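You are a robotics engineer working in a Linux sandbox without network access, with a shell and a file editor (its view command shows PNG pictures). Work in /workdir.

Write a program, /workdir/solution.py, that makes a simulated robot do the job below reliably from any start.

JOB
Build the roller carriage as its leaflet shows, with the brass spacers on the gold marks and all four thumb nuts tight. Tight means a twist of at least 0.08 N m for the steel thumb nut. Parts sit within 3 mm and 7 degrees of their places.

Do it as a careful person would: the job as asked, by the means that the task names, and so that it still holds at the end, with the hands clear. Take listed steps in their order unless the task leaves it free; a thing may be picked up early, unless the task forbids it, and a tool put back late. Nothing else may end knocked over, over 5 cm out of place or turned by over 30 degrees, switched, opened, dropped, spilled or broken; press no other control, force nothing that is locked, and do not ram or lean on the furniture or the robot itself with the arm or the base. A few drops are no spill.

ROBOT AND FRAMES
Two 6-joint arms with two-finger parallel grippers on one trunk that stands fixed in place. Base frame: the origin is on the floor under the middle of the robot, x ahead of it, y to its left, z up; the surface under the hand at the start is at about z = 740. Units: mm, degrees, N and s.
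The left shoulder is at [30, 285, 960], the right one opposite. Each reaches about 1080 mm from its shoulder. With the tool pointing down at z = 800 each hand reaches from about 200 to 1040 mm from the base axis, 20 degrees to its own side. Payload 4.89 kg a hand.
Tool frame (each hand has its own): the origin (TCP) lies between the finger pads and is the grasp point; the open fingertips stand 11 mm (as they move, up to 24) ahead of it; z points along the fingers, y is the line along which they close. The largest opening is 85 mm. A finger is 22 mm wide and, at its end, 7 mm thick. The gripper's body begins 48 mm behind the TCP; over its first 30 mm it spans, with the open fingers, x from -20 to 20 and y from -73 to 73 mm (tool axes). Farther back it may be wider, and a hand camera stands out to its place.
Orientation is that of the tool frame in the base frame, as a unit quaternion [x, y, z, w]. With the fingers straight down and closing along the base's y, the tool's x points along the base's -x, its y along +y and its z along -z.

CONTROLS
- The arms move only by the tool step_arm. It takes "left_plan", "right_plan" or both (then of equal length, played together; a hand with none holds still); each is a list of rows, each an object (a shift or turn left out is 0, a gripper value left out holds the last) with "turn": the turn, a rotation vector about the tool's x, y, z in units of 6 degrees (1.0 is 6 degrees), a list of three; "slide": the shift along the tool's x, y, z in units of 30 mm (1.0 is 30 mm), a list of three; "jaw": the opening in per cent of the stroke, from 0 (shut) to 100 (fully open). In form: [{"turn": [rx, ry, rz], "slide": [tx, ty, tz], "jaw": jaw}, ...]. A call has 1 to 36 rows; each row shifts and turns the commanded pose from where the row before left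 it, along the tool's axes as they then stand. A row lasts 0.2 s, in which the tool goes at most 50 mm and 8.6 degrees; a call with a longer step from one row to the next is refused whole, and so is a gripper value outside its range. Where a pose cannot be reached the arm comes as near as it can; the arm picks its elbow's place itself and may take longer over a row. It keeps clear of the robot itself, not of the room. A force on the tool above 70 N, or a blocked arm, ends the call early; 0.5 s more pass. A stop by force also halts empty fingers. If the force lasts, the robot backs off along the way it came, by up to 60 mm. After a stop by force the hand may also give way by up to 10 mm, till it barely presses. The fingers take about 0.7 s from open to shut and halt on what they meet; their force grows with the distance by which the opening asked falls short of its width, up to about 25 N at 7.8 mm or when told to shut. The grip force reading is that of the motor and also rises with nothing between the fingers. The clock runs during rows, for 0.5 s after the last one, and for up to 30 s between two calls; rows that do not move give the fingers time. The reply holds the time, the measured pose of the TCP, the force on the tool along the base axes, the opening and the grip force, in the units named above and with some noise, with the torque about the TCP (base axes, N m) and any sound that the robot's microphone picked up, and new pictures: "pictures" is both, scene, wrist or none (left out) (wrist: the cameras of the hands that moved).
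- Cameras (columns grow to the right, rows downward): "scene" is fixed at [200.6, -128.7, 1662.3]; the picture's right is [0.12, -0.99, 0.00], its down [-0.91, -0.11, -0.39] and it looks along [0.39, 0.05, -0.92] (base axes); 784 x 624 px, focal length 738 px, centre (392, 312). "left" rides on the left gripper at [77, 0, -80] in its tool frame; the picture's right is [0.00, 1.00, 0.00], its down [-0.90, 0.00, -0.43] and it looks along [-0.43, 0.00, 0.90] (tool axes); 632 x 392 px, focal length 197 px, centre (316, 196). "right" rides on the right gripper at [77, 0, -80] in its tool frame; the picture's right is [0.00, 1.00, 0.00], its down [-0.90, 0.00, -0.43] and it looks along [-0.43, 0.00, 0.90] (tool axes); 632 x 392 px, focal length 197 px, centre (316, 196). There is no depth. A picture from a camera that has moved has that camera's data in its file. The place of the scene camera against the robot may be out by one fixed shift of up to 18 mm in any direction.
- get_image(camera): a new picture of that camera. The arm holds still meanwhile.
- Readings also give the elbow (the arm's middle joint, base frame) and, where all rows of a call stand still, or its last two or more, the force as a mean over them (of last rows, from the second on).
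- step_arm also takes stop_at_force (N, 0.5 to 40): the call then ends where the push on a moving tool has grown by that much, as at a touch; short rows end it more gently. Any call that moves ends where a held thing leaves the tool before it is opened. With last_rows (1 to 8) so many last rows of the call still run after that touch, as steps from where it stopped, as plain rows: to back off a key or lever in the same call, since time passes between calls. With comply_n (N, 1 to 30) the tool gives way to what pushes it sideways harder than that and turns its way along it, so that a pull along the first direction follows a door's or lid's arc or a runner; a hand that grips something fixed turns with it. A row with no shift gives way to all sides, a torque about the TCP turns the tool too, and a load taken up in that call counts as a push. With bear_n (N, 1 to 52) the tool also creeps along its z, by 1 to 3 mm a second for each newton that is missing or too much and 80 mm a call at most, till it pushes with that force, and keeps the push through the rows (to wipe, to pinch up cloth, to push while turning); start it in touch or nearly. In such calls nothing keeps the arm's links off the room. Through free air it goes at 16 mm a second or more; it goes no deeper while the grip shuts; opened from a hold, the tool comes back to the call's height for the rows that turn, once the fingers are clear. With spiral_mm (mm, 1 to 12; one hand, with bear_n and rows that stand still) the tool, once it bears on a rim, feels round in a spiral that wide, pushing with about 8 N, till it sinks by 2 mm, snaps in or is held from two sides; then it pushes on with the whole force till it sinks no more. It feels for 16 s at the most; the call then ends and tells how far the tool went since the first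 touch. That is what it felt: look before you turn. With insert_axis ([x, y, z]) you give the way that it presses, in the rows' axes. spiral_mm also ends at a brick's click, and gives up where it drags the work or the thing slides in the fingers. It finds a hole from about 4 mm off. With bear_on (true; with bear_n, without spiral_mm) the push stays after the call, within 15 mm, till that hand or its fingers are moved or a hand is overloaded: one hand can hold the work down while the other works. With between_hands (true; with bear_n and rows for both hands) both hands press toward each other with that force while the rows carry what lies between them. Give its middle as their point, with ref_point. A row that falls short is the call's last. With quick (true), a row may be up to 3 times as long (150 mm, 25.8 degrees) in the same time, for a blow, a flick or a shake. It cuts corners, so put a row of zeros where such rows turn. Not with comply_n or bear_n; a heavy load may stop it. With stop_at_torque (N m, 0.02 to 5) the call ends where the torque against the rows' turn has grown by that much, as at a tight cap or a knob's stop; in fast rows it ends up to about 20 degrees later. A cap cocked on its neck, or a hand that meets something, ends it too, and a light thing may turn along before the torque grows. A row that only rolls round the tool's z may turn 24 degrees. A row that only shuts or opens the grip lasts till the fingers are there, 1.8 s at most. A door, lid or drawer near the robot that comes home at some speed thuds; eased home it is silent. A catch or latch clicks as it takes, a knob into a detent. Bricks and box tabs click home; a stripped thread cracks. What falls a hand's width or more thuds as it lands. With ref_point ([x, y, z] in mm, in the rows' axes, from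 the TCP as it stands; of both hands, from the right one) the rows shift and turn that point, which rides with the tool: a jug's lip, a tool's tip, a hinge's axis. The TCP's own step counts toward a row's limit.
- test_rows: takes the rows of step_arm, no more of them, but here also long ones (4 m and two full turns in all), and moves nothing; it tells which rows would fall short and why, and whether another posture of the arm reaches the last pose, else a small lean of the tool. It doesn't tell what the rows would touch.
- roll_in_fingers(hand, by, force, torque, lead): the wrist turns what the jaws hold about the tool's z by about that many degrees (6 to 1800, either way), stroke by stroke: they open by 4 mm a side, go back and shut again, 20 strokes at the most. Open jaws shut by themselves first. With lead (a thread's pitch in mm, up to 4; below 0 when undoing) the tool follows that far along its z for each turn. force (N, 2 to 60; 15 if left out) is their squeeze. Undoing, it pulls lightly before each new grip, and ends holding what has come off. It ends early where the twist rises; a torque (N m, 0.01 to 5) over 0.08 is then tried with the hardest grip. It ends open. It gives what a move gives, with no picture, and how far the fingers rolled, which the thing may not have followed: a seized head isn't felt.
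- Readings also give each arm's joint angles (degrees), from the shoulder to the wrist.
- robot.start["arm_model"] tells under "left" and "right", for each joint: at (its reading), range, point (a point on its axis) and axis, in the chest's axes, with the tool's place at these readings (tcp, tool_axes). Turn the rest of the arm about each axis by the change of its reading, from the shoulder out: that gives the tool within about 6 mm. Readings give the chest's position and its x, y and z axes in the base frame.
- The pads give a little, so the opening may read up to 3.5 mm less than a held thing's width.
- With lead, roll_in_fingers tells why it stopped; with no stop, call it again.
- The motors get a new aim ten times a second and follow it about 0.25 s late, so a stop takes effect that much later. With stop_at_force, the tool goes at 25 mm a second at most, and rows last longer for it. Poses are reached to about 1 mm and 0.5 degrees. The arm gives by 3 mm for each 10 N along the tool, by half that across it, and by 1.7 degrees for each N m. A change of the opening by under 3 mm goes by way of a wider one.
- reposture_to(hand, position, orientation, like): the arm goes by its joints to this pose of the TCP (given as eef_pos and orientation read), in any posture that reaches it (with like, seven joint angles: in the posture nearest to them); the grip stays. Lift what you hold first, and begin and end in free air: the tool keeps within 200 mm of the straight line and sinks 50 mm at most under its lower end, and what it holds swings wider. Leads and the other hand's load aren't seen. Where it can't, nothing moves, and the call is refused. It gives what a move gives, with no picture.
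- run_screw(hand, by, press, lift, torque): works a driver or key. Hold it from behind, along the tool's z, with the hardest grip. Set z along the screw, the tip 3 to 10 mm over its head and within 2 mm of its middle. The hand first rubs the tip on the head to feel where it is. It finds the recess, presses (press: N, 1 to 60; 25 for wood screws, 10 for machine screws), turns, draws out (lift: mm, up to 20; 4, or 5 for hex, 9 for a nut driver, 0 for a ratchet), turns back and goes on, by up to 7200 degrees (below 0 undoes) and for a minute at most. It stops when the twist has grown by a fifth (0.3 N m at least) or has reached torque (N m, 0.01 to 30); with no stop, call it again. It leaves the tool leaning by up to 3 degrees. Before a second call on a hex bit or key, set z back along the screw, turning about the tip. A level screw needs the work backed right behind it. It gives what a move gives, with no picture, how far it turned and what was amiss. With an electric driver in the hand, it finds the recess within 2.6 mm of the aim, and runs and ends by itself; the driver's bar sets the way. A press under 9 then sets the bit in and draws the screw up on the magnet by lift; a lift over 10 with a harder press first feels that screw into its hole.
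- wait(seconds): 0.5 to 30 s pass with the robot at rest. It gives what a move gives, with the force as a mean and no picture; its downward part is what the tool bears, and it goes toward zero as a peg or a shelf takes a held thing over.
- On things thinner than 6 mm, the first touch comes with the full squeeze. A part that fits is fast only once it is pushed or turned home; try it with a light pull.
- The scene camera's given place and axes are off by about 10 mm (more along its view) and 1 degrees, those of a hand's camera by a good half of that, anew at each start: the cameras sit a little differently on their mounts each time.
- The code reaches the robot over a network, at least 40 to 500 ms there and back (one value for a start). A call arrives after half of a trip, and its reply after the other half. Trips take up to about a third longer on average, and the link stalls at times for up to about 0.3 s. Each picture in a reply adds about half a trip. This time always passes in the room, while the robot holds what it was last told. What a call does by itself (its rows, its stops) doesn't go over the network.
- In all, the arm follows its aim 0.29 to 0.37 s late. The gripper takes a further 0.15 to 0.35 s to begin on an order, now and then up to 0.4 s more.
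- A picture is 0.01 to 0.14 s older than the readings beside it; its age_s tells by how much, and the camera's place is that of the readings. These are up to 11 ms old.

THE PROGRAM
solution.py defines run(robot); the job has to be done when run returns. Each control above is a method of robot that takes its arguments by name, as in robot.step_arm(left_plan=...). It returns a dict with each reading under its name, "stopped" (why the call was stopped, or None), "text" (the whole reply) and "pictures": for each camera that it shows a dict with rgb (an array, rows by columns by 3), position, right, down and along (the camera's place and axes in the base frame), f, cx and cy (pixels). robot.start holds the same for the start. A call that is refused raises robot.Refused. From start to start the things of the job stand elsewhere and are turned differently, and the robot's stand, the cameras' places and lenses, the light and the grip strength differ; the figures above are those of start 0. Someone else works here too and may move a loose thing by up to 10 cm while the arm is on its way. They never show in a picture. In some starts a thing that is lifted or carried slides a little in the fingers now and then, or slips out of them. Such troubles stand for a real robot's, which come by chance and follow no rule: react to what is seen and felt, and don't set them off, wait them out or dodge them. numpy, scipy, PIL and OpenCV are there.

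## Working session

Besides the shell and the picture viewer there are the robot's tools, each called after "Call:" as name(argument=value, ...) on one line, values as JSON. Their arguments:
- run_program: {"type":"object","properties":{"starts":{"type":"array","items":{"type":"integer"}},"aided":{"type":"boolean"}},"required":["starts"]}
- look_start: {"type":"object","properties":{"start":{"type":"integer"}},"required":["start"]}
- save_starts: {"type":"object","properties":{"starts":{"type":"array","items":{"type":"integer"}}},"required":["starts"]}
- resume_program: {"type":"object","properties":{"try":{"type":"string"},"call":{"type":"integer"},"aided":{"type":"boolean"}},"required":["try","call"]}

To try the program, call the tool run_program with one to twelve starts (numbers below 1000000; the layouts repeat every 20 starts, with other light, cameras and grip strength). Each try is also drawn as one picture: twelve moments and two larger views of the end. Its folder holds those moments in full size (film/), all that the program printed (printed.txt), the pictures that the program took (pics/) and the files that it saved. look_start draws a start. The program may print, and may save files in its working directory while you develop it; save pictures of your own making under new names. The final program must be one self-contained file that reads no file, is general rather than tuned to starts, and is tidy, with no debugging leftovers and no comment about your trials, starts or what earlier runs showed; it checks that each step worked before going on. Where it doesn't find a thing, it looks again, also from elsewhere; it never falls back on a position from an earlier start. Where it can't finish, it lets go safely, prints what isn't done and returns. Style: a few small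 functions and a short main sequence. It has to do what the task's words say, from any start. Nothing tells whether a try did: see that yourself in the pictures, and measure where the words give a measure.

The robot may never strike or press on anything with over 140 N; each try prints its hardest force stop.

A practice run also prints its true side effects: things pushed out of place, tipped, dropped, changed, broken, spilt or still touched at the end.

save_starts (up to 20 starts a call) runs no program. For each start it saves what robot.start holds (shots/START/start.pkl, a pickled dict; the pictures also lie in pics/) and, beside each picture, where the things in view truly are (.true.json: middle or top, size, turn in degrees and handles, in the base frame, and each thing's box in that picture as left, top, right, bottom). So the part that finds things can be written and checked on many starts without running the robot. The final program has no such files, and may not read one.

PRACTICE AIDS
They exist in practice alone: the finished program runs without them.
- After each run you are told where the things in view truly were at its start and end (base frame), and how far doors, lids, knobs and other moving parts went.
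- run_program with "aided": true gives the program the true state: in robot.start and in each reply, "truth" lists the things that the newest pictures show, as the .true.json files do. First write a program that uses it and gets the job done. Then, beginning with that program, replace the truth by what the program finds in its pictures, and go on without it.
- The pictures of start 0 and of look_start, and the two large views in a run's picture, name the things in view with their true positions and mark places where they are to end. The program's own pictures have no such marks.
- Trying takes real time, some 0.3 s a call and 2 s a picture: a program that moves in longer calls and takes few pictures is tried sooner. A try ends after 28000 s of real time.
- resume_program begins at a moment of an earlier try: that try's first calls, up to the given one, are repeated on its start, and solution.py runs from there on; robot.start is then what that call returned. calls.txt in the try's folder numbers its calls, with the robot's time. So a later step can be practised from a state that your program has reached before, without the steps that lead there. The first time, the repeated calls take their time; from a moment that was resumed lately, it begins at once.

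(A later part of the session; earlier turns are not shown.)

View /workdir/start0/pics/000_scene.png

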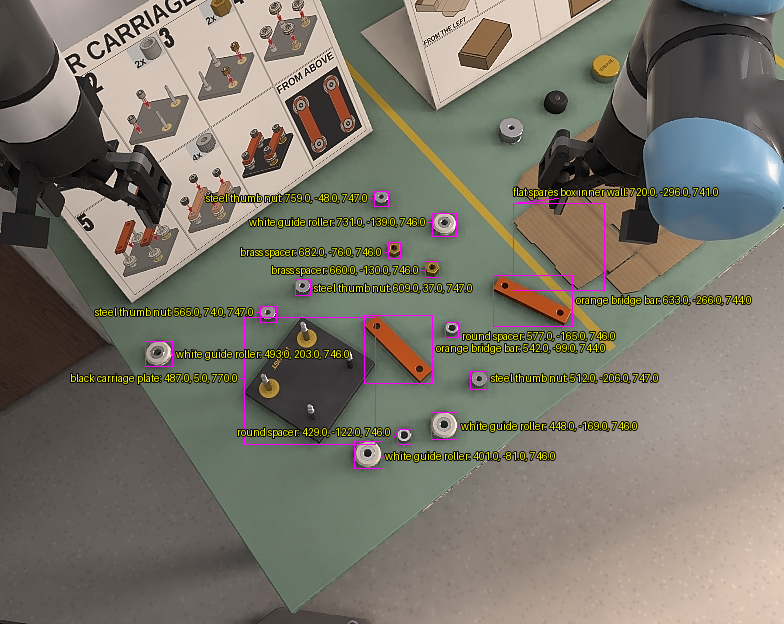

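Call:
run_program(starts=[220,221,222,223,224,225,226,227,228,229])

```text
start 220: the program ran to its end; ended at 1047 s after 544 calls; force stops 0; side effects: none; picture: runs/038_start220/film.png
truly, at the start (base frame, mm): black carriage plate middle [487.0, 5.0, 770.0], turned 64.0 degrees; round spacer middle [577.0, -165.0, 746.0], turned -1.0 degrees; white guide roller middle [401.0, -81.0, 746.0], turned 119.0 degrees; round spacer middle [429.0, -122.0, 746.0], turned -29.0 degrees; white guide roller middle [493.0, 203.0, 746.0], turned 46.0 degrees; brass spacer middle [660.0, -130.0, 746.0], turned -65.0 degrees; white guide roller middle [448.0, -169.0, 746.0], turned -48.0 degrees; brass spacer middle [682.0, -76.0, 746.0], turned -21.0 degrees; white guide roller middle [731.0, -139.0, 746.0], turned 89.0 degrees; orange bridge bar middle [542.0, -99.0, 744.0], turned 141.0 degrees; orange bridge bar middle [633.0, -266.0, 744.0], turned -22.0 degrees; steel thumb nut middle [759.0, -48.0, 747.0], turned -65.0 degrees; steel thumb nut middle [609.0, 37.0, 747.0], turned -168.0 degrees; steel thumb nut middle [565.0, 74.0, 747.0], turned -83.0 degrees; steel thumb nut middle [512.0, -206.0, 747.0], turned -30.0 degrees; flat spares box inner wall middle [720.0, -296.0, 741.0], turned to 0.0 degrees (shut 90.0, open 0.0)
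truly, at the end (base frame, mm): black carriage plate middle [488.0, 5.0, 770.0], turned 64.0 degrees; round spacer middle [510.0, -42.0, 756.0], turned -56.0 degrees; white guide roller middle [539.0, 19.0, 768.0], turned 143.0 degrees; round spacer middle [438.0, -8.0, 756.0], turned 81.0 degrees; white guide roller middle [510.0, -42.0, 768.0], turned -40.0 degrees; brass spacer middle [467.0, 54.0, 756.0], turned -177.0 degrees; white guide roller middle [438.0, -8.0, 768.0], turned 77.0 degrees; brass spacer middle [539.0, 19.0, 756.0], turned 64.0 degrees; white guide roller middle [467.0, 53.0, 768.0], turned 133.0 degrees; orange bridge bar middle [503.0, 36.0, 778.0], turned 64.0 degrees; orange bridge bar middle [474.0, -26.0, 778.0], turned -115.0 degrees; steel thumb nut middle [467.0, 53.0, 790.0], turned -37.0 degrees; steel thumb nut middle [437.0, -8.0, 790.0], turned -39.0 degrees; steel thumb nut middle [510.0, -43.0, 790.0], turned -163.0 degrees; steel thumb nut middle [539.0, 19.0, 790.0], turned 4.0 degrees
truly, parts that move: flat spares box inner wall turns from 90 (shut) to 0 (open) degrees: 0 at the start, 0 to 0 on the way, 0 at the end; door lever turns from 0 (shut) to 40 (open) degrees: -0 at the start, -0 to -0 on the way, -0 at the end; flat spares box left front ear turns from 90 (shut) to 0 (open) degrees: -0 at the start, -0 to -0 on the way, -0 at the end
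Trying again: the part has slipped out of the fingers.
Putting a fallen brass spacer right.

start 221: the program ran to its end; ended at 996 s after 508 calls; force stops 0; side effects: none; picture: runs/038_start221/film.png
truly, at the start (base frame, mm): black carriage plate middle [610.0, 7.0, 770.0], turned -60.0 degrees; round spacer middle [520.0, -185.0, 746.0], turned -1.0 degrees; white guide roller middle [410.0, -164.0, 746.0], turned 90.0 degrees; round spacer middle [451.0, 83.0, 746.0], turned -25.0 degrees; white guide roller middle [310.0, -46.0, 746.0], turned 16.0 degrees; brass spacer middle [502.0, 57.0, 746.0], turned 93.0 degrees; white guide roller middle [579.0, -277.0, 746.0], turned -74.0 degrees; brass spacer middle [677.0, -105.0, 746.0], turned 164.0 degrees; white guide roller middle [518.0, -80.0, 746.0], turned -117.0 degrees; orange bridge bar middle [363.0, 35.0, 744.0], turned -133.0 degrees; orange bridge bar middle [728.0, -113.0, 744.0], turned 138.0 degrees; steel thumb nut middle [281.0, -1.0, 747.0], turned -110.0 degrees; steel thumb nut middle [532.0, 127.0, 747.0], turned 119.0 degrees; steel thumb nut middle [550.0, -144.0, 747.0], turned 121.0 degrees; steel thumb nut middle [788.0, -158.0, 747.0], turned 61.0 degrees; flat spares box inner wall middle [720.0, -296.0, 741.0], turned to 0.0 degrees (shut 90.0, open 0.0)
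truly, at the end (base frame, mm): black carriage plate middle [608.0, 7.0, 770.0], turned -60.0 degrees; round spacer middle [626.0, 57.0, 756.0], turned -1.0 degrees; white guide roller middle [557.0, 17.0, 768.0], turned -161.0 degrees; round spacer middle [557.0, 17.0, 756.0], turned 45.0 degrees; white guide roller middle [626.0, 57.0, 768.0], turned -24.0 degrees; brass spacer middle [660.0, -2.0, 756.0], turned 60.0 degrees; white guide roller middle [660.0, -2.0, 768.0], turned -65.0 degrees; brass spacer middle [590.0, -42.0, 756.0], turned 60.0 degrees; white guide roller middle [591.0, -42.0, 768.0], turned 143.0 degrees; orange bridge bar middle [626.0, -22.0, 778.0], turned 120.0 degrees; orange bridge bar middle [591.0, 37.0, 778.0], turned 120.0 degrees; steel thumb nut middle [626.0, 57.0, 790.0], turned -138.0 degrees; steel thumb nut middle [591.0, -42.0, 790.0], turned 12.0 degrees; steel thumb nut middle [660.0, -2.0, 790.0], turned 123.0 degrees; steel thumb nut middle [557.0, 17.0, 790.0], turned 154.0 degrees
truly, parts that move: flat spares box inner wall turns from 90 (shut) to 0 (open) degrees: 0 at the start, 0 to 0 on the way, 0 at the end; door lever turns from 0 (shut) to 40 (open) degrees: -0 at the start, -0 to -0 on the way, -0 at the end; flat spares box left front ear turns from 90 (shut) to 0 (open) degrees: -0 at the start, -0 to -0 on the way, -0 at the end

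start 222: the program ran to its end; ended at 1029 s after 570 calls; force stops 0; side effects: none; picture: runs/038_start222/film.png
truly, at the start (base frame, mm): black carriage plate middle [630.0, 73.0, 770.0], turned -142.0 degrees; round spacer middle [517.0, -57.0, 746.0], turned 43.0 degrees; white guide roller middle [721.0, 129.0, 746.0], turned 125.0 degrees; round spacer middle [494.0, 89.0, 746.0], turned -109.0 degrees; white guide roller middle [659.0, -120.0, 746.0], turned -84.0 degrees; brass spacer middle [711.0, -35.0, 746.0], turned 125.0 degrees; white guide roller middle [537.0, -106.0, 746.0], turned 54.0 degrees; brass spacer middle [752.0, -156.0, 746.0], turned 46.0 degrees; white guide roller middle [823.0, -76.0, 746.0], turned -39.0 degrees; orange bridge bar middle [558.0, 145.0, 744.0], turned 132.0 degrees; orange bridge bar middle [774.0, 34.0, 744.0], turned -180.0 degrees; steel thumb nut middle [494.0, 169.0, 747.0], turned -114.0 degrees; steel thumb nut middle [740.0, 205.0, 747.0], turned -17.0 degrees; steel thumb nut middle [538.0, -25.0, 747.0], turned -5.0 degrees; steel thumb nut middle [685.0, 167.0, 747.0], turned 66.0 degrees; roller carriage leaflet middle [902.0, 270.0, 873.0], turned -39.0 degrees
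truly, at the end (base frame, mm): black carriage plate middle [631.0, 74.0, 770.0], turned -143.0 degrees; white guide roller middle [628.0, 22.0, 768.0], turned 32.0 degrees; white guide roller middle [580.0, 86.0, 768.0], turned 13.0 degrees; white guide roller middle [634.0, 127.0, 768.0], turned 61.0 degrees; white guide roller middle [682.0, 63.0, 768.0], turned 8.0 degrees; orange bridge bar middle [604.0, 54.0, 778.0], turned -143.0 degrees; orange bridge bar middle [658.0, 95.0, 778.0], turned -143.0 degrees; steel thumb nut middle [628.0, 22.0, 790.0], turned 142.0 degrees; steel thumb nut middle [579.0, 86.0, 790.0], turned -137.0 degrees; steel thumb nut middle [682.0, 63.0, 790.0], turned -8.0 degrees; steel thumb nut middle [633.0, 127.0, 790.0], turned 64.0 degrees
truly, parts that move: flat spares box inner wall turns from 90 (shut) to 0 (open) degrees: 0 at the start, 0 to 0 on the way, 0 at the end; flat spares box wall top turns from 90 (shut) to 0 (open) degrees: -0 at the start, -0 to -0 on the way, -0 at the end; flat spares box right front ear turns from 90 (shut) to 0 (open) degrees: -0 at the start, -0 to -0 on the way, -0 at the end
Trying again: the round spacer isn't as it was seen before.
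Trying again: the part has slipped out of the fingers.

start 223: the program ran to its end; ended at 1175 s after 574 calls; force stops 0; side effects: none; picture: runs/038_start223/film.png
truly, at the start (base frame, mm): black carriage plate middle [564.0, 65.0, 770.0], turned -53.0 degrees; round spacer middle [488.0, 304.0, 746.0], turned -146.0 degrees; white guide roller middle [310.0, 39.0, 746.0], turned 135.0 degrees; round spacer middle [490.0, -51.0, 746.0], turned 38.0 degrees; white guide roller middle [451.0, 130.0, 746.0], turned 142.0 degrees; brass spacer middle [642.0, 154.0, 746.0], turned -4.0 degrees; white guide roller middle [618.0, -106.0, 746.0], turned 110.0 degrees; brass spacer middle [635.0, -15.0, 746.0], turned -120.0 degrees; white guide roller middle [703.0, 85.0, 746.0], turned -101.0 degrees; orange bridge bar middle [426.0, -1.0, 744.0], turned -56.0 degrees; orange bridge bar middle [498.0, -141.0, 744.0], turned -60.0 degrees; steel thumb nut middle [348.0, 66.0, 747.0], turned -20.0 degrees; steel thumb nut middle [521.0, 231.0, 747.0], turned -110.0 degrees; steel thumb nut middle [674.0, -45.0, 747.0], turned -7.0 degrees; steel thumb nut middle [542.0, -198.0, 747.0], turned 168.0 degrees; flat spares box right front ear middle [654.0, -293.0, 741.0], turned to -0.0 degrees (shut 90.0, open 0.0)
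truly, at the end (base frame, mm): black carriage plate middle [564.0, 65.0, 770.0], turned -52.0 degrees; round spacer middle [575.0, 117.0, 756.0], turned -160.0 degrees; white guide roller middle [616.0, 63.0, 768.0], turned 113.0 degrees; round spacer middle [511.0, 68.0, 756.0], turned 126.0 degrees; white guide roller middle [574.0, 117.0, 768.0], turned 131.0 degrees; brass spacer middle [616.0, 63.0, 756.0], turned 8.0 degrees; white guide roller middle [511.0, 68.0, 768.0], turned -153.0 degrees; brass spacer middle [553.0, 14.0, 756.0], turned -174.0 degrees; white guide roller middle [553.0, 14.0, 768.0], turned 168.0 degrees; orange bridge bar middle [585.0, 39.0, 778.0], turned -52.0 degrees; orange bridge bar middle [543.0, 92.0, 778.0], turned -52.0 degrees; steel thumb nut middle [553.0, 14.0, 790.0], turned -132.0 degrees; steel thumb nut middle [616.0, 63.0, 790.0], turned 2.0 degrees; steel thumb nut middle [511.0, 68.0, 790.0], turned 88.0 degrees; steel thumb nut middle [575.0, 117.0, 790.0], turned -164.0 degrees
truly, parts that move: flat spares box right front ear turns from 90 (shut) to 0 (open) degrees: -0 at the start, -0 to -0 on the way, -0 at the end; flat spares box inner wall turns from 90 (shut) to 0 (open) degrees: 0 at the start, 0 to 0 on the way, 0 at the end
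Trying again: the part has slipped out of the fingers.
Trying again: the part has slipped out of the fingers.
Putting a fallen thumb nut right.

start 224: the program ran to its end; ended at 1013 s after 548 calls; force stops 0; side effects: none; picture: runs/038_start224/film.png
truly, at the start (base frame, mm): black carriage plate middle [690.0, -38.0, 770.0], turned 146.0 degrees; round spacer middle [487.0, 61.0, 746.0], turned 60.0 degrees; white guide roller middle [535.0, -127.0, 746.0], turned -14.0 degrees; round spacer middle [720.0, -184.0, 746.0], turned -67.0 degrees; white guide roller middle [393.0, 39.0, 746.0], turned -92.0 degrees; brass spacer middle [666.0, -259.0, 746.0], turned -151.0 degrees; white guide roller middle [616.0, -213.0, 746.0], turned -140.0 degrees; brass spacer middle [428.0, -67.0, 746.0], turned 44.0 degrees; white guide roller middle [596.0, 66.0, 746.0], turned 68.0 degrees; orange bridge bar middle [478.0, 137.0, 744.0], turned 161.0 degrees; orange bridge bar middle [893.0, -117.0, 744.0], turned 134.0 degrees; steel thumb nut middle [468.0, -6.0, 747.0], turned 9.0 degrees; steel thumb nut middle [583.0, 240.0, 747.0], turned 110.0 degrees; steel thumb nut middle [625.0, 122.0, 747.0], turned -102.0 degrees; steel thumb nut middle [513.0, 21.0, 747.0], turned 13.0 degrees; roller carriage leaflet middle [833.0, 224.0, 873.0], turned -39.0 degrees
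truly, at the end (base frame, mm): black carriage plate middle [690.0, -37.0, 770.0], turned 146.0 degrees; round spacer middle [695.0, -89.0, 756.0], turned -14.0 degrees; white guide roller middle [684.0, 15.0, 768.0], turned 11.0 degrees; round spacer middle [740.0, -23.0, 756.0], turned -31.0 degrees; white guide roller middle [695.0, -89.0, 768.0], turned -176.0 degrees; brass spacer middle [684.0, 15.0, 756.0], turned -35.0 degrees; white guide roller middle [639.0, -51.0, 768.0], turned -14.0 degrees; white guide roller middle [740.0, -23.0, 768.0], turned 84.0 degrees; orange bridge bar middle [661.0, -18.0, 778.0], turned 145.0 degrees; orange bridge bar middle [718.0, -56.0, 778.0], turned 145.0 degrees; steel thumb nut middle [639.0, -51.0, 790.0], turned 103.0 degrees; steel thumb nut middle [684.0, 15.0, 790.0], turned 118.0 degrees; steel thumb nut middle [695.0, -89.0, 790.0], turned -176.0 degrees; steel thumb nut middle [740.0, -23.0, 790.0], turned 18.0 degrees
truly, parts that move: flat spares box right front ear turns from 90 (shut) to 0 (open) degrees: -0 at the start, -0 to -0 on the way, -0 at the end; flat spares box inner wall turns from 90 (shut) to 0 (open) degrees: 0 at the start, 0 to 0 on the way, 0 at the end; flat spares box left front ear turns from 90 (shut) to 0 (open) degrees: -0 at the start, -0 to -0 on the way, -0 at the end

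start 225: the program ran to its end; ended at 1139 s after 563 calls; force stops 0; side effects: none; picture: runs/038_start225/film.png
truly, at the start (base frame, mm): black carriage plate middle [755.0, -6.0, 770.0], turned 80.0 degrees; round spacer middle [478.0, 10.0, 746.0], turned 33.0 degrees; white guide roller middle [584.0, 86.0, 746.0], turned 78.0 degrees; round spacer middle [389.0, -16.0, 746.0], turned 25.0 degrees; white guide roller middle [487.0, 108.0, 746.0], turned -130.0 degrees; brass spacer middle [622.0, -242.0, 746.0], turned 84.0 degrees; white guide roller middle [556.0, -54.0, 746.0], turned -142.0 degrees; brass spacer middle [541.0, 30.0, 746.0], turned 108.0 degrees; white guide roller middle [676.0, -107.0, 746.0], turned 162.0 degrees; orange bridge bar middle [555.0, -141.0, 744.0], turned 27.0 degrees; orange bridge bar middle [723.0, -211.0, 744.0], turned -72.0 degrees; steel thumb nut middle [631.0, 207.0, 747.0], turned 93.0 degrees; steel thumb nut middle [615.0, 292.0, 747.0], turned 17.0 degrees; steel thumb nut middle [707.0, 122.0, 747.0], turned -74.0 degrees; steel thumb nut middle [911.0, -143.0, 747.0], turned -109.0 degrees; roller carriage leaflet middle [903.0, 189.0, 873.0], turned -50.0 degrees
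truly, at the end (base frame, mm): black carriage plate middle [752.0, -3.0, 770.0], turned 77.0 degrees; white guide roller middle [721.0, 39.0, 768.0], turned 116.0 degrees; white guide roller middle [783.0, -45.0, 768.0], turned 174.0 degrees; white guide roller middle [799.0, 21.0, 768.0], turned 175.0 degrees; white guide roller middle [705.0, -27.0, 768.0], turned 30.0 degrees; orange bridge bar middle [760.0, 30.0, 778.0], turned -103.0 degrees; orange bridge bar middle [744.0, -36.0, 778.0], turned -103.0 degrees; steel thumb nut middle [705.0, -27.0, 790.0], turned -58.0 degrees; steel thumb nut middle [721.0, 39.0, 790.0], turned 118.0 degrees; steel thumb nut middle [799.0, 21.0, 790.0], turned -125.0 degrees; steel thumb nut middle [783.0, -46.0, 790.0], turned -141.0 degrees
truly, parts that move: flat spares box inner wall turns from 90 (shut) to 0 (open) degrees: 0 at the start, 0 to 0 on the way, 0 at the end; flat spares box left front ear turns from 90 (shut) to 0 (open) degrees: -0 at the start, -0 to -0 on the way, -0 at the end
Trying again: the guide roller isn't as it was seen before.

start 226: the program ran to its end; ended at 1136 s after 529 calls; force stops 0; side effects: none; picture: runs/038_start226/film.png
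truly, at the start (base frame, mm): black carriage plate middle [632.0, -19.0, 770.0], turned -27.0 degrees; round spacer middle [362.0, 90.0, 746.0], turned 77.0 degrees; white guide roller middle [493.0, 43.0, 746.0], turned 106.0 degrees; round spacer middle [551.0, -94.0, 746.0], turned 20.0 degrees; white guide roller middle [473.0, 136.0, 746.0], turned 48.0 degrees; brass spacer middle [595.0, -228.0, 746.0], turned -98.0 degrees; white guide roller middle [645.0, -269.0, 746.0], turned 166.0 degrees; brass spacer middle [575.0, 91.0, 746.0], turned -40.0 degrees; white guide roller middle [700.0, -182.0, 746.0], turned 138.0 degrees; orange bridge bar middle [317.0, -46.0, 744.0], turned -126.0 degrees; orange bridge bar middle [489.0, -215.0, 744.0], turned -163.0 degrees; steel thumb nut middle [836.0, -117.0, 747.0], turned -118.0 degrees; steel thumb nut middle [387.0, -139.0, 747.0], turned -16.0 degrees; steel thumb nut middle [535.0, -172.0, 747.0], turned -35.0 degrees; steel thumb nut middle [489.0, -120.0, 747.0], turned 160.0 degrees; roller carriage leaflet middle [799.0, 166.0, 873.0], turned -45.0 degrees
truly, at the end (base frame, mm): black carriage plate middle [630.0, -18.0, 770.0], turned -28.0 degrees; white guide roller middle [581.0, -37.0, 768.0], turned -152.0 degrees; round spacer middle [581.0, -37.0, 756.0], turned 149.0 degrees; white guide roller middle [641.0, -69.0, 768.0], turned -29.0 degrees; brass spacer middle [641.0, -69.0, 756.0], turned -89.0 degrees; white guide roller middle [679.0, 1.0, 768.0], turned -103.0 degrees; brass spacer middle [679.0, 1.0, 756.0], turned -30.0 degrees; white guide roller middle [620.0, 33.0, 768.0], turned 180.0 degrees; orange bridge bar middle [660.0, -34.0, 778.0], turned 152.0 degrees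; orange bridge bar middle [600.0, -2.0, 778.0], turned 152.0 degrees; steel thumb nut middle [581.0, -37.0, 790.0], turned 15.0 degrees; steel thumb nut middle [679.0, 1.0, 790.0], turned 46.0 degrees; steel thumb nut middle [619.0, 33.0, 790.0], turned -5.0 degrees; steel thumb nut middle [641.0, -69.0, 790.0], turned 102.0 degrees
truly, parts that move: flat spares box right front ear turns from 90 (shut) to 0 (open) degrees: -0 at the start, -0 to -0 on the way, -0 at the end; flat spares box inner wall turns from 90 (shut) to 0 (open) degrees: 0 at the start, 0 to 0 on the way, 0 at the end; door lever turns from 0 (shut) to 40 (open) degrees: -0 at the start, -0 to -0 on the way, -0 at the end
Trying again: the round spacer isn't as it was seen before.

start 227: the program ran to its end; ended at 1018 s after 528 calls; force stops 0; side effects: none; picture: runs/038_start227/film.png
truly, at the start (base frame, mm): black carriage plate middle [628.0, 17.0, 770.0], turned -35.0 degrees; round spacer middle [582.0, 210.0, 746.0], turned 82.0 degrees; white guide roller middle [519.0, -80.0, 746.0], turned -76.0 degrees; round spacer middle [487.0, -119.0, 746.0], turned -146.0 degrees; white guide roller middle [377.0, -83.0, 746.0], turned -44.0 degrees; brass spacer middle [467.0, -59.0, 746.0], turned 129.0 degrees; white guide roller middle [532.0, -147.0, 746.0], turned -48.0 degrees; brass spacer middle [808.0, -194.0, 746.0], turned 19.0 degrees; white guide roller middle [742.0, -68.0, 746.0], turned -14.0 degrees; orange bridge bar middle [405.0, 18.0, 744.0], turned 98.0 degrees; orange bridge bar middle [700.0, -284.0, 744.0], turned -63.0 degrees; steel thumb nut middle [738.0, -150.0, 747.0], turned -113.0 degrees; steel thumb nut middle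 [537.0, 130.0, 747.0], turned -52.0 degrees; steel thumb nut middle [797.0, -20.0, 747.0], turned -124.0 degrees; steel thumb nut middle [677.0, 158.0, 747.0], turned 89.0 degrees; roller carriage leaflet middle [873.0, 164.0, 873.0], turned -42.0 degrees
truly, at the end (base frame, mm): black carriage plate middle [628.0, 16.0, 770.0], turned -37.0 degrees; round spacer middle [576.0, 4.0, 756.0], turned 176.0 degrees; white guide roller middle [679.0, 27.0, 768.0], turned -63.0 degrees; round spacer middle [624.0, 68.0, 756.0], turned -133.0 degrees; white guide roller middle [577.0, 4.0, 768.0], turned 49.0 degrees; brass spacer middle [631.0, -36.0, 756.0], turned 83.0 degrees; white guide roller middle [624.0, 68.0, 768.0], turned -23.0 degrees; brass spacer middle [679.0, 27.0, 756.0], turned 83.0 degrees; white guide roller middle [631.0, -37.0, 768.0], turned -81.0 degrees; orange bridge bar middle [655.0, -5.0, 778.0], turned 143.0 degrees; orange bridge bar middle [600.0, 36.0, 778.0], turned -37.0 degrees; steel thumb nut middle [576.0, 4.0, 790.0], turned 10.0 degrees; steel thumb nut middle [679.0, 28.0, 790.0], turned -50.0 degrees; steel thumb nut middle [631.0, -37.0, 790.0], turned 170.0 degrees; steel thumb nut middle [624.0, 68.0, 790.0], turned 102.0 degrees
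truly, parts that move: flat spares box inner wall turns from 90 (shut) to 0 (open) degrees: 0 at the start, 0 to 0 on the way, 0 at the end

start 228: the program ran to its end; ended at 1316 s after 595 calls; force stops 0; side effects: none; picture: runs/038_start228/film.png
truly, at the start (base frame, mm): black carriage plate middle [565.0, 145.0, 770.0], turned 43.0 degrees; round spacer middle [712.0, 123.0, 746.0], turned -40.0 degrees; white guide roller middle [396.0, 222.0, 746.0], turned 167.0 degrees; round spacer middle [700.0, 168.0, 746.0], turned 163.0 degrees; white guide roller middle [617.0, 306.0, 746.0], turned -28.0 degrees; brass spacer middle [526.0, 369.0, 746.0], turned 85.0 degrees; white guide roller middle [827.0, 129.0, 746.0], turned 106.0 degrees; brass spacer middle [582.0, 393.0, 746.0], turned -164.0 degrees; white guide roller middle [651.0, 259.0, 746.0], turned -35.0 degrees; orange bridge bar middle [390.0, 92.0, 744.0], turned 11.0 degrees; orange bridge bar middle [572.0, -3.0, 744.0], turned -54.0 degrees; steel thumb nut middle [702.0, 31.0, 747.0], turned -153.0 degrees; steel thumb nut middle [547.0, 293.0, 747.0], turned -127.0 degrees; steel thumb nut middle [458.0, 248.0, 747.0], turned 63.0 degrees; steel thumb nut middle [611.0, -114.0, 747.0], turned -13.0 degrees; flat spares box inner wall middle [756.0, -119.0, 741.0], turned to 0.0 degrees (shut 90.0, open 0.0)
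truly, at the end (base frame, mm): black carriage plate middle [564.0, 145.0, 770.0], turned 43.0 degrees; white guide roller middle [512.0, 151.0, 768.0], turned -121.0 degrees; white guide roller middle [567.0, 93.0, 768.0], turned -64.0 degrees; white guide roller middle [617.0, 140.0, 768.0], turned 79.0 degrees; brass spacer middle [562.0, 197.0, 756.0], turned -137.0 degrees; white guide roller middle [562.0, 197.0, 768.0], turned 28.0 degrees; orange bridge bar middle [540.0, 122.0, 778.0], turned 43.0 degrees; orange bridge bar middle [589.0, 169.0, 778.0], turned 43.0 degrees; steel thumb nut middle [567.0, 93.0, 790.0], turned 120.0 degrees; steel thumb nut middle [562.0, 198.0, 790.0], turned -144.0 degrees; steel thumb nut middle [616.0, 139.0, 790.0], turned 49.0 degrees; steel thumb nut middle [512.0, 151.0, 790.0], turned 91.0 degrees
truly, parts that move: flat spares box inner wall turns from 90 (shut) to 0 (open) degrees: 0 at the start, 0 to 0 on the way, 0 at the end; flat spares box right front ear turns from 90 (shut) to 0 (open) degrees: -0 at the start, -0 to -0 on the way, -0 at the end

start 229: the program ran to its end; ended at 997 s after 521 calls; force stops 0; side effects: none; picture: runs/038_start229/film.png
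truly, at the start (base frame, mm): black carriage plate middle [670.0, -39.0, 770.0], turned -8.0 degrees; round spacer middle [554.0, -83.0, 746.0], turned 68.0 degrees; white guide roller middle [430.0, -138.0, 746.0], turned 45.0 degrees; round spacer middle [517.0, -51.0, 746.0], turned 171.0 degrees; white guide roller middle [555.0, 42.0, 746.0], turned 163.0 degrees; brass spacer middle [582.0, -199.0, 746.0], turned -170.0 degrees; white guide roller middle [523.0, -183.0, 746.0], turned -161.0 degrees; brass spacer middle [593.0, -128.0, 746.0], turned 31.0 degrees; white guide roller middle [484.0, 64.0, 746.0], turned -44.0 degrees; orange bridge bar middle [513.0, 168.0, 744.0], turned -90.0 degrees; orange bridge bar middle [671.0, -268.0, 744.0], turned -15.0 degrees; steel thumb nut middle [588.0, 85.0, 747.0], turned 113.0 degrees; steel thumb nut middle [429.0, 118.0, 747.0], turned 6.0 degrees; steel thumb nut middle [834.0, -66.0, 747.0], turned 121.0 degrees; steel thumb nut middle [693.0, -178.0, 747.0], turned 64.0 degrees; roller carriage leaflet middle [819.0, 236.0, 873.0], turned -32.0 degrees
truly, at the end (base frame, mm): black carriage plate middle [669.0, -39.0, 770.0], turned -8.0 degrees; round spacer middle [630.0, -74.0, 756.0], turned -59.0 degrees; white guide roller middle [641.0, 5.0, 768.0], turned 85.0 degrees; round spacer middle [641.0, 5.0, 756.0], turned -143.0 degrees; white guide roller middle [697.0, -83.0, 768.0], turned 115.0 degrees; brass spacer middle [698.0, -84.0, 756.0], turned 112.0 degrees; white guide roller middle [630.0, -74.0, 768.0], turned 81.0 degrees; brass spacer middle [709.0, -5.0, 756.0], turned 51.0 degrees; white guide roller middle [709.0, -4.0, 768.0], turned -102.0 degrees; orange bridge bar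 middle [703.0, -44.0, 778.0], turned -8.0 degrees; orange bridge bar middle [636.0, -35.0, 778.0], turned -8.0 degrees; steel thumb nut middle [641.0, 5.0, 790.0], turned 157.0 degrees; steel thumb nut middle [630.0, -74.0, 790.0], turned -149.0 degrees; steel thumb nut middle [709.0, -4.0, 790.0], turned 95.0 degrees; steel thumb nut middle [697.0, -83.0, 790.0], turned 39.0 degrees
truly, parts that move: flat spares box inner wall turns from 90 (shut) to 0 (open) degrees: 0 at the start, 0 to 0 on the way, 0 at the end
```

View /workdir/runs/038_start222/film.png

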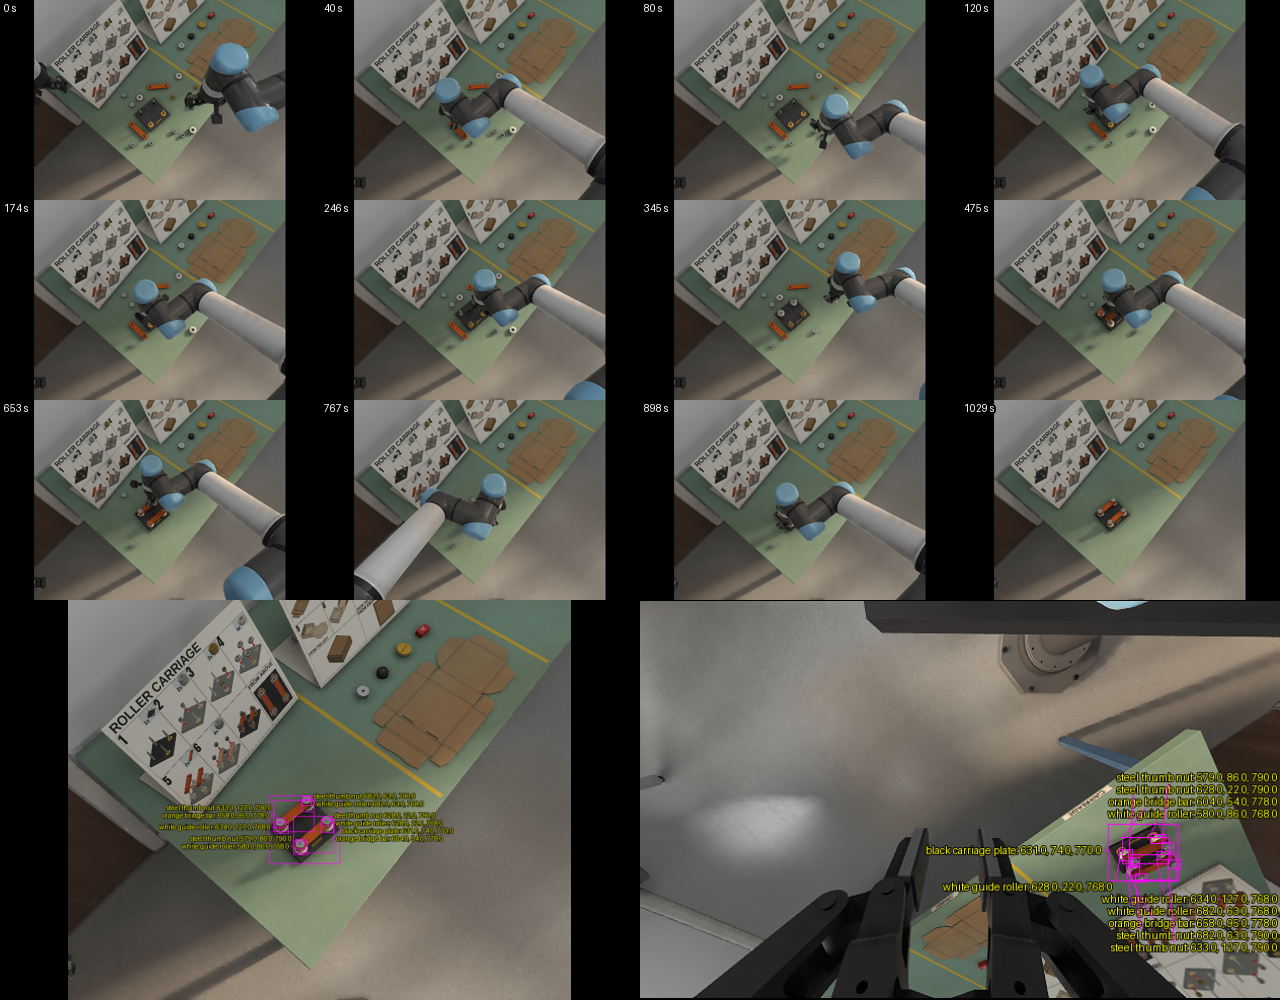

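```bash
cd /workdir && cat dev/sheet.py; ls runs/038_start222; ls runs/038_start222/pics | grep png | tr '\n' ' '; echo; ls runs/038_start225/pics | grep png | wc -l; tail -30 runs/038_start222/calls.txt | cut -c1-220
```

```text
import cv2,numpy as np,sys,glob
run=sys.argv[1]; ims=[]
for n in sys.argv[2:]:
    f=[g for g in glob.glob(f'/workdir/runs/{run}/pics/{int(n):03d}_*.png')][0]
    im=cv2.imread(f); cv2.putText(im,n,(5,20),0,0.7,(0,0,255),2); ims.append(im)
ims+=[ims[0]*0]*(len(ims)%2)
cv2.imwrite('/workdir/v/a.png',np.vstack([np.hstack(ims[i:i+2]) for i in range(0,len(ims),2)]))
calls.txt
film
film.png
pics
printed.txt
solution.py
000_left.png 000_right.png 000_scene.png 007_right.png 010_right.png 013_right.png 016_right.png 018_right.png 021_right.png 023_right.png 026_right.png 028_right.png 031_right.png 035_right.png 037_right.png 040_right.png 042_right.png 045_right.png 049_right.png 054_right.png 058_right.png 063_right.png 067_right.png 076_right.png 084_right.png 088_right.png 091_right.png 100_right.png 108_right.png 112_right.png 115_right.png 123_right.png 132_right.png 135_right.png 139_right.png 148_right.png 151_right.png 156_right.png 159_right.png 167_right.png 177_right.png 181_right.png 184_right.png 192_right.png 199_right.png 203_right.png 206_right.png 214_right.png 224_right.png 227_right.png 230_right.png 238_right.png 245_right.png 249_right.png 253_right.png 256_right.png 264_right.png 272_right.png 275_right.png 278_right.png 286_right.png 295_right.png 299_right.png 308_right.png 311_right.png 319_right.png 326_right.png 329_right.png 332_right.png 340_right.png 347_right.png 351_right.png 398_right.png 401_right.png 409_right.png 416_right.png 420_right.png 470_left.png 472_left.png 474_left.png 476_left.png 478_left.png 480_left.png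 482_left.png 485_left.png 489_left.png 492_left.png 499_left.png 506_left.png 514_right.png 560_right.png 563_right.png 570_right.png 577_right.png 581_right.png 
92
541 965.6 s step_arm
542 967.3 s step_arm
543 970.7 s step_arm
544 972.0 s step_arm
545 975.3 s step_arm
546 977.1 s step_arm
547 980.4 s step_arm
548 981.7 s step_arm
549 985.0 s step_arm
550 986.3 s step_arm
551 989.6 s step_arm
552 990.9 s step_arm
553 994.4 s step_arm
554 995.7 s step_arm
555 999.0 s step_arm
556 1000.1 s step_arm
557 1003.4 s step_arm
558 1004.7 s step_arm
559 1006.8 s step_arm
560 1008.4 s step_arm
561 1015.1 s step_arm
562 1016.4 s step_arm
563 1017.3 s step_arm
564 1018.6 s step_arm
565 1019.9 s step_arm
566 1021.0 s step_arm
567 1022.3 s step_arm
568 1023.4 s step_arm
569 1025.3 s step_arm
570 1028.5 s step_arm
```

```bash
cd /workdir && for s in 224 225 228; do ls runs/038_start$s/pics | grep png | sed -n 18,42p | tr '\n' ' '; echo; done
cat > dev/t40.py <<'E'
import cv2,numpy as np,glob,sys
rows=[]
for run in sys.argv[1:]:
    run,first=run.split(':')
    fs=sorted(glob.glob(f'/workdir/runs/{run}/pics/*.png'))[int(first):int(first)+5]
    ims=[]
    for f in fs:
        im=cv2.imread(f)[20:280,166:466].copy(); cv2.putText(im,run[-3:]+' '+f.split('/')[-1][:3],(5,20),0,0.6,(0,0,255),2); ims.append(im)
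    rows.append(np.hstack(ims))
cv2.imwrite('/workdir/v/a.png',np.vstack(rows))
E
python3 dev/t40.py 038_start222:34 038_start224:31 038_start225:31 038_start228:38
```

```text
045_right.png 049_right.png 054_right.png 058_right.png 067_right.png 076_right.png 080_right.png 083_right.png 088_right.png 092_right.png 100_right.png 111_right.png 115_right.png 118_right.png 127_right.png 135_right.png 138_right.png 141_right.png 143_right.png 146_right.png 148_right.png 153_right.png 156_right.png 164_right.png 175_right.png 
046_right.png 050_right.png 053_right.png 056_right.png 061_right.png 065_right.png 074_right.png 083_right.png 087_right.png 090_right.png 099_right.png 110_right.png 114_right.png 117_right.png 125_right.png 133_right.png 136_right.png 140_right.png 148_right.png 158_right.png 162_right.png 165_right.png 169_right.png 173_right.png 181_right.png 
048_right.png 052_right.png 057_right.png 061_right.png 070_right.png 084_right.png 088_right.png 092_right.png 101_right.png 109_right.png 113_right.png 116_right.png 123_left.png 126_left.png 128_left.png 130_left.png 133_left.png 135_left.png 137_left.png 140_left.png 144_left.png 148_left.png 156_left.png 171_left.png 179_right.png 
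```

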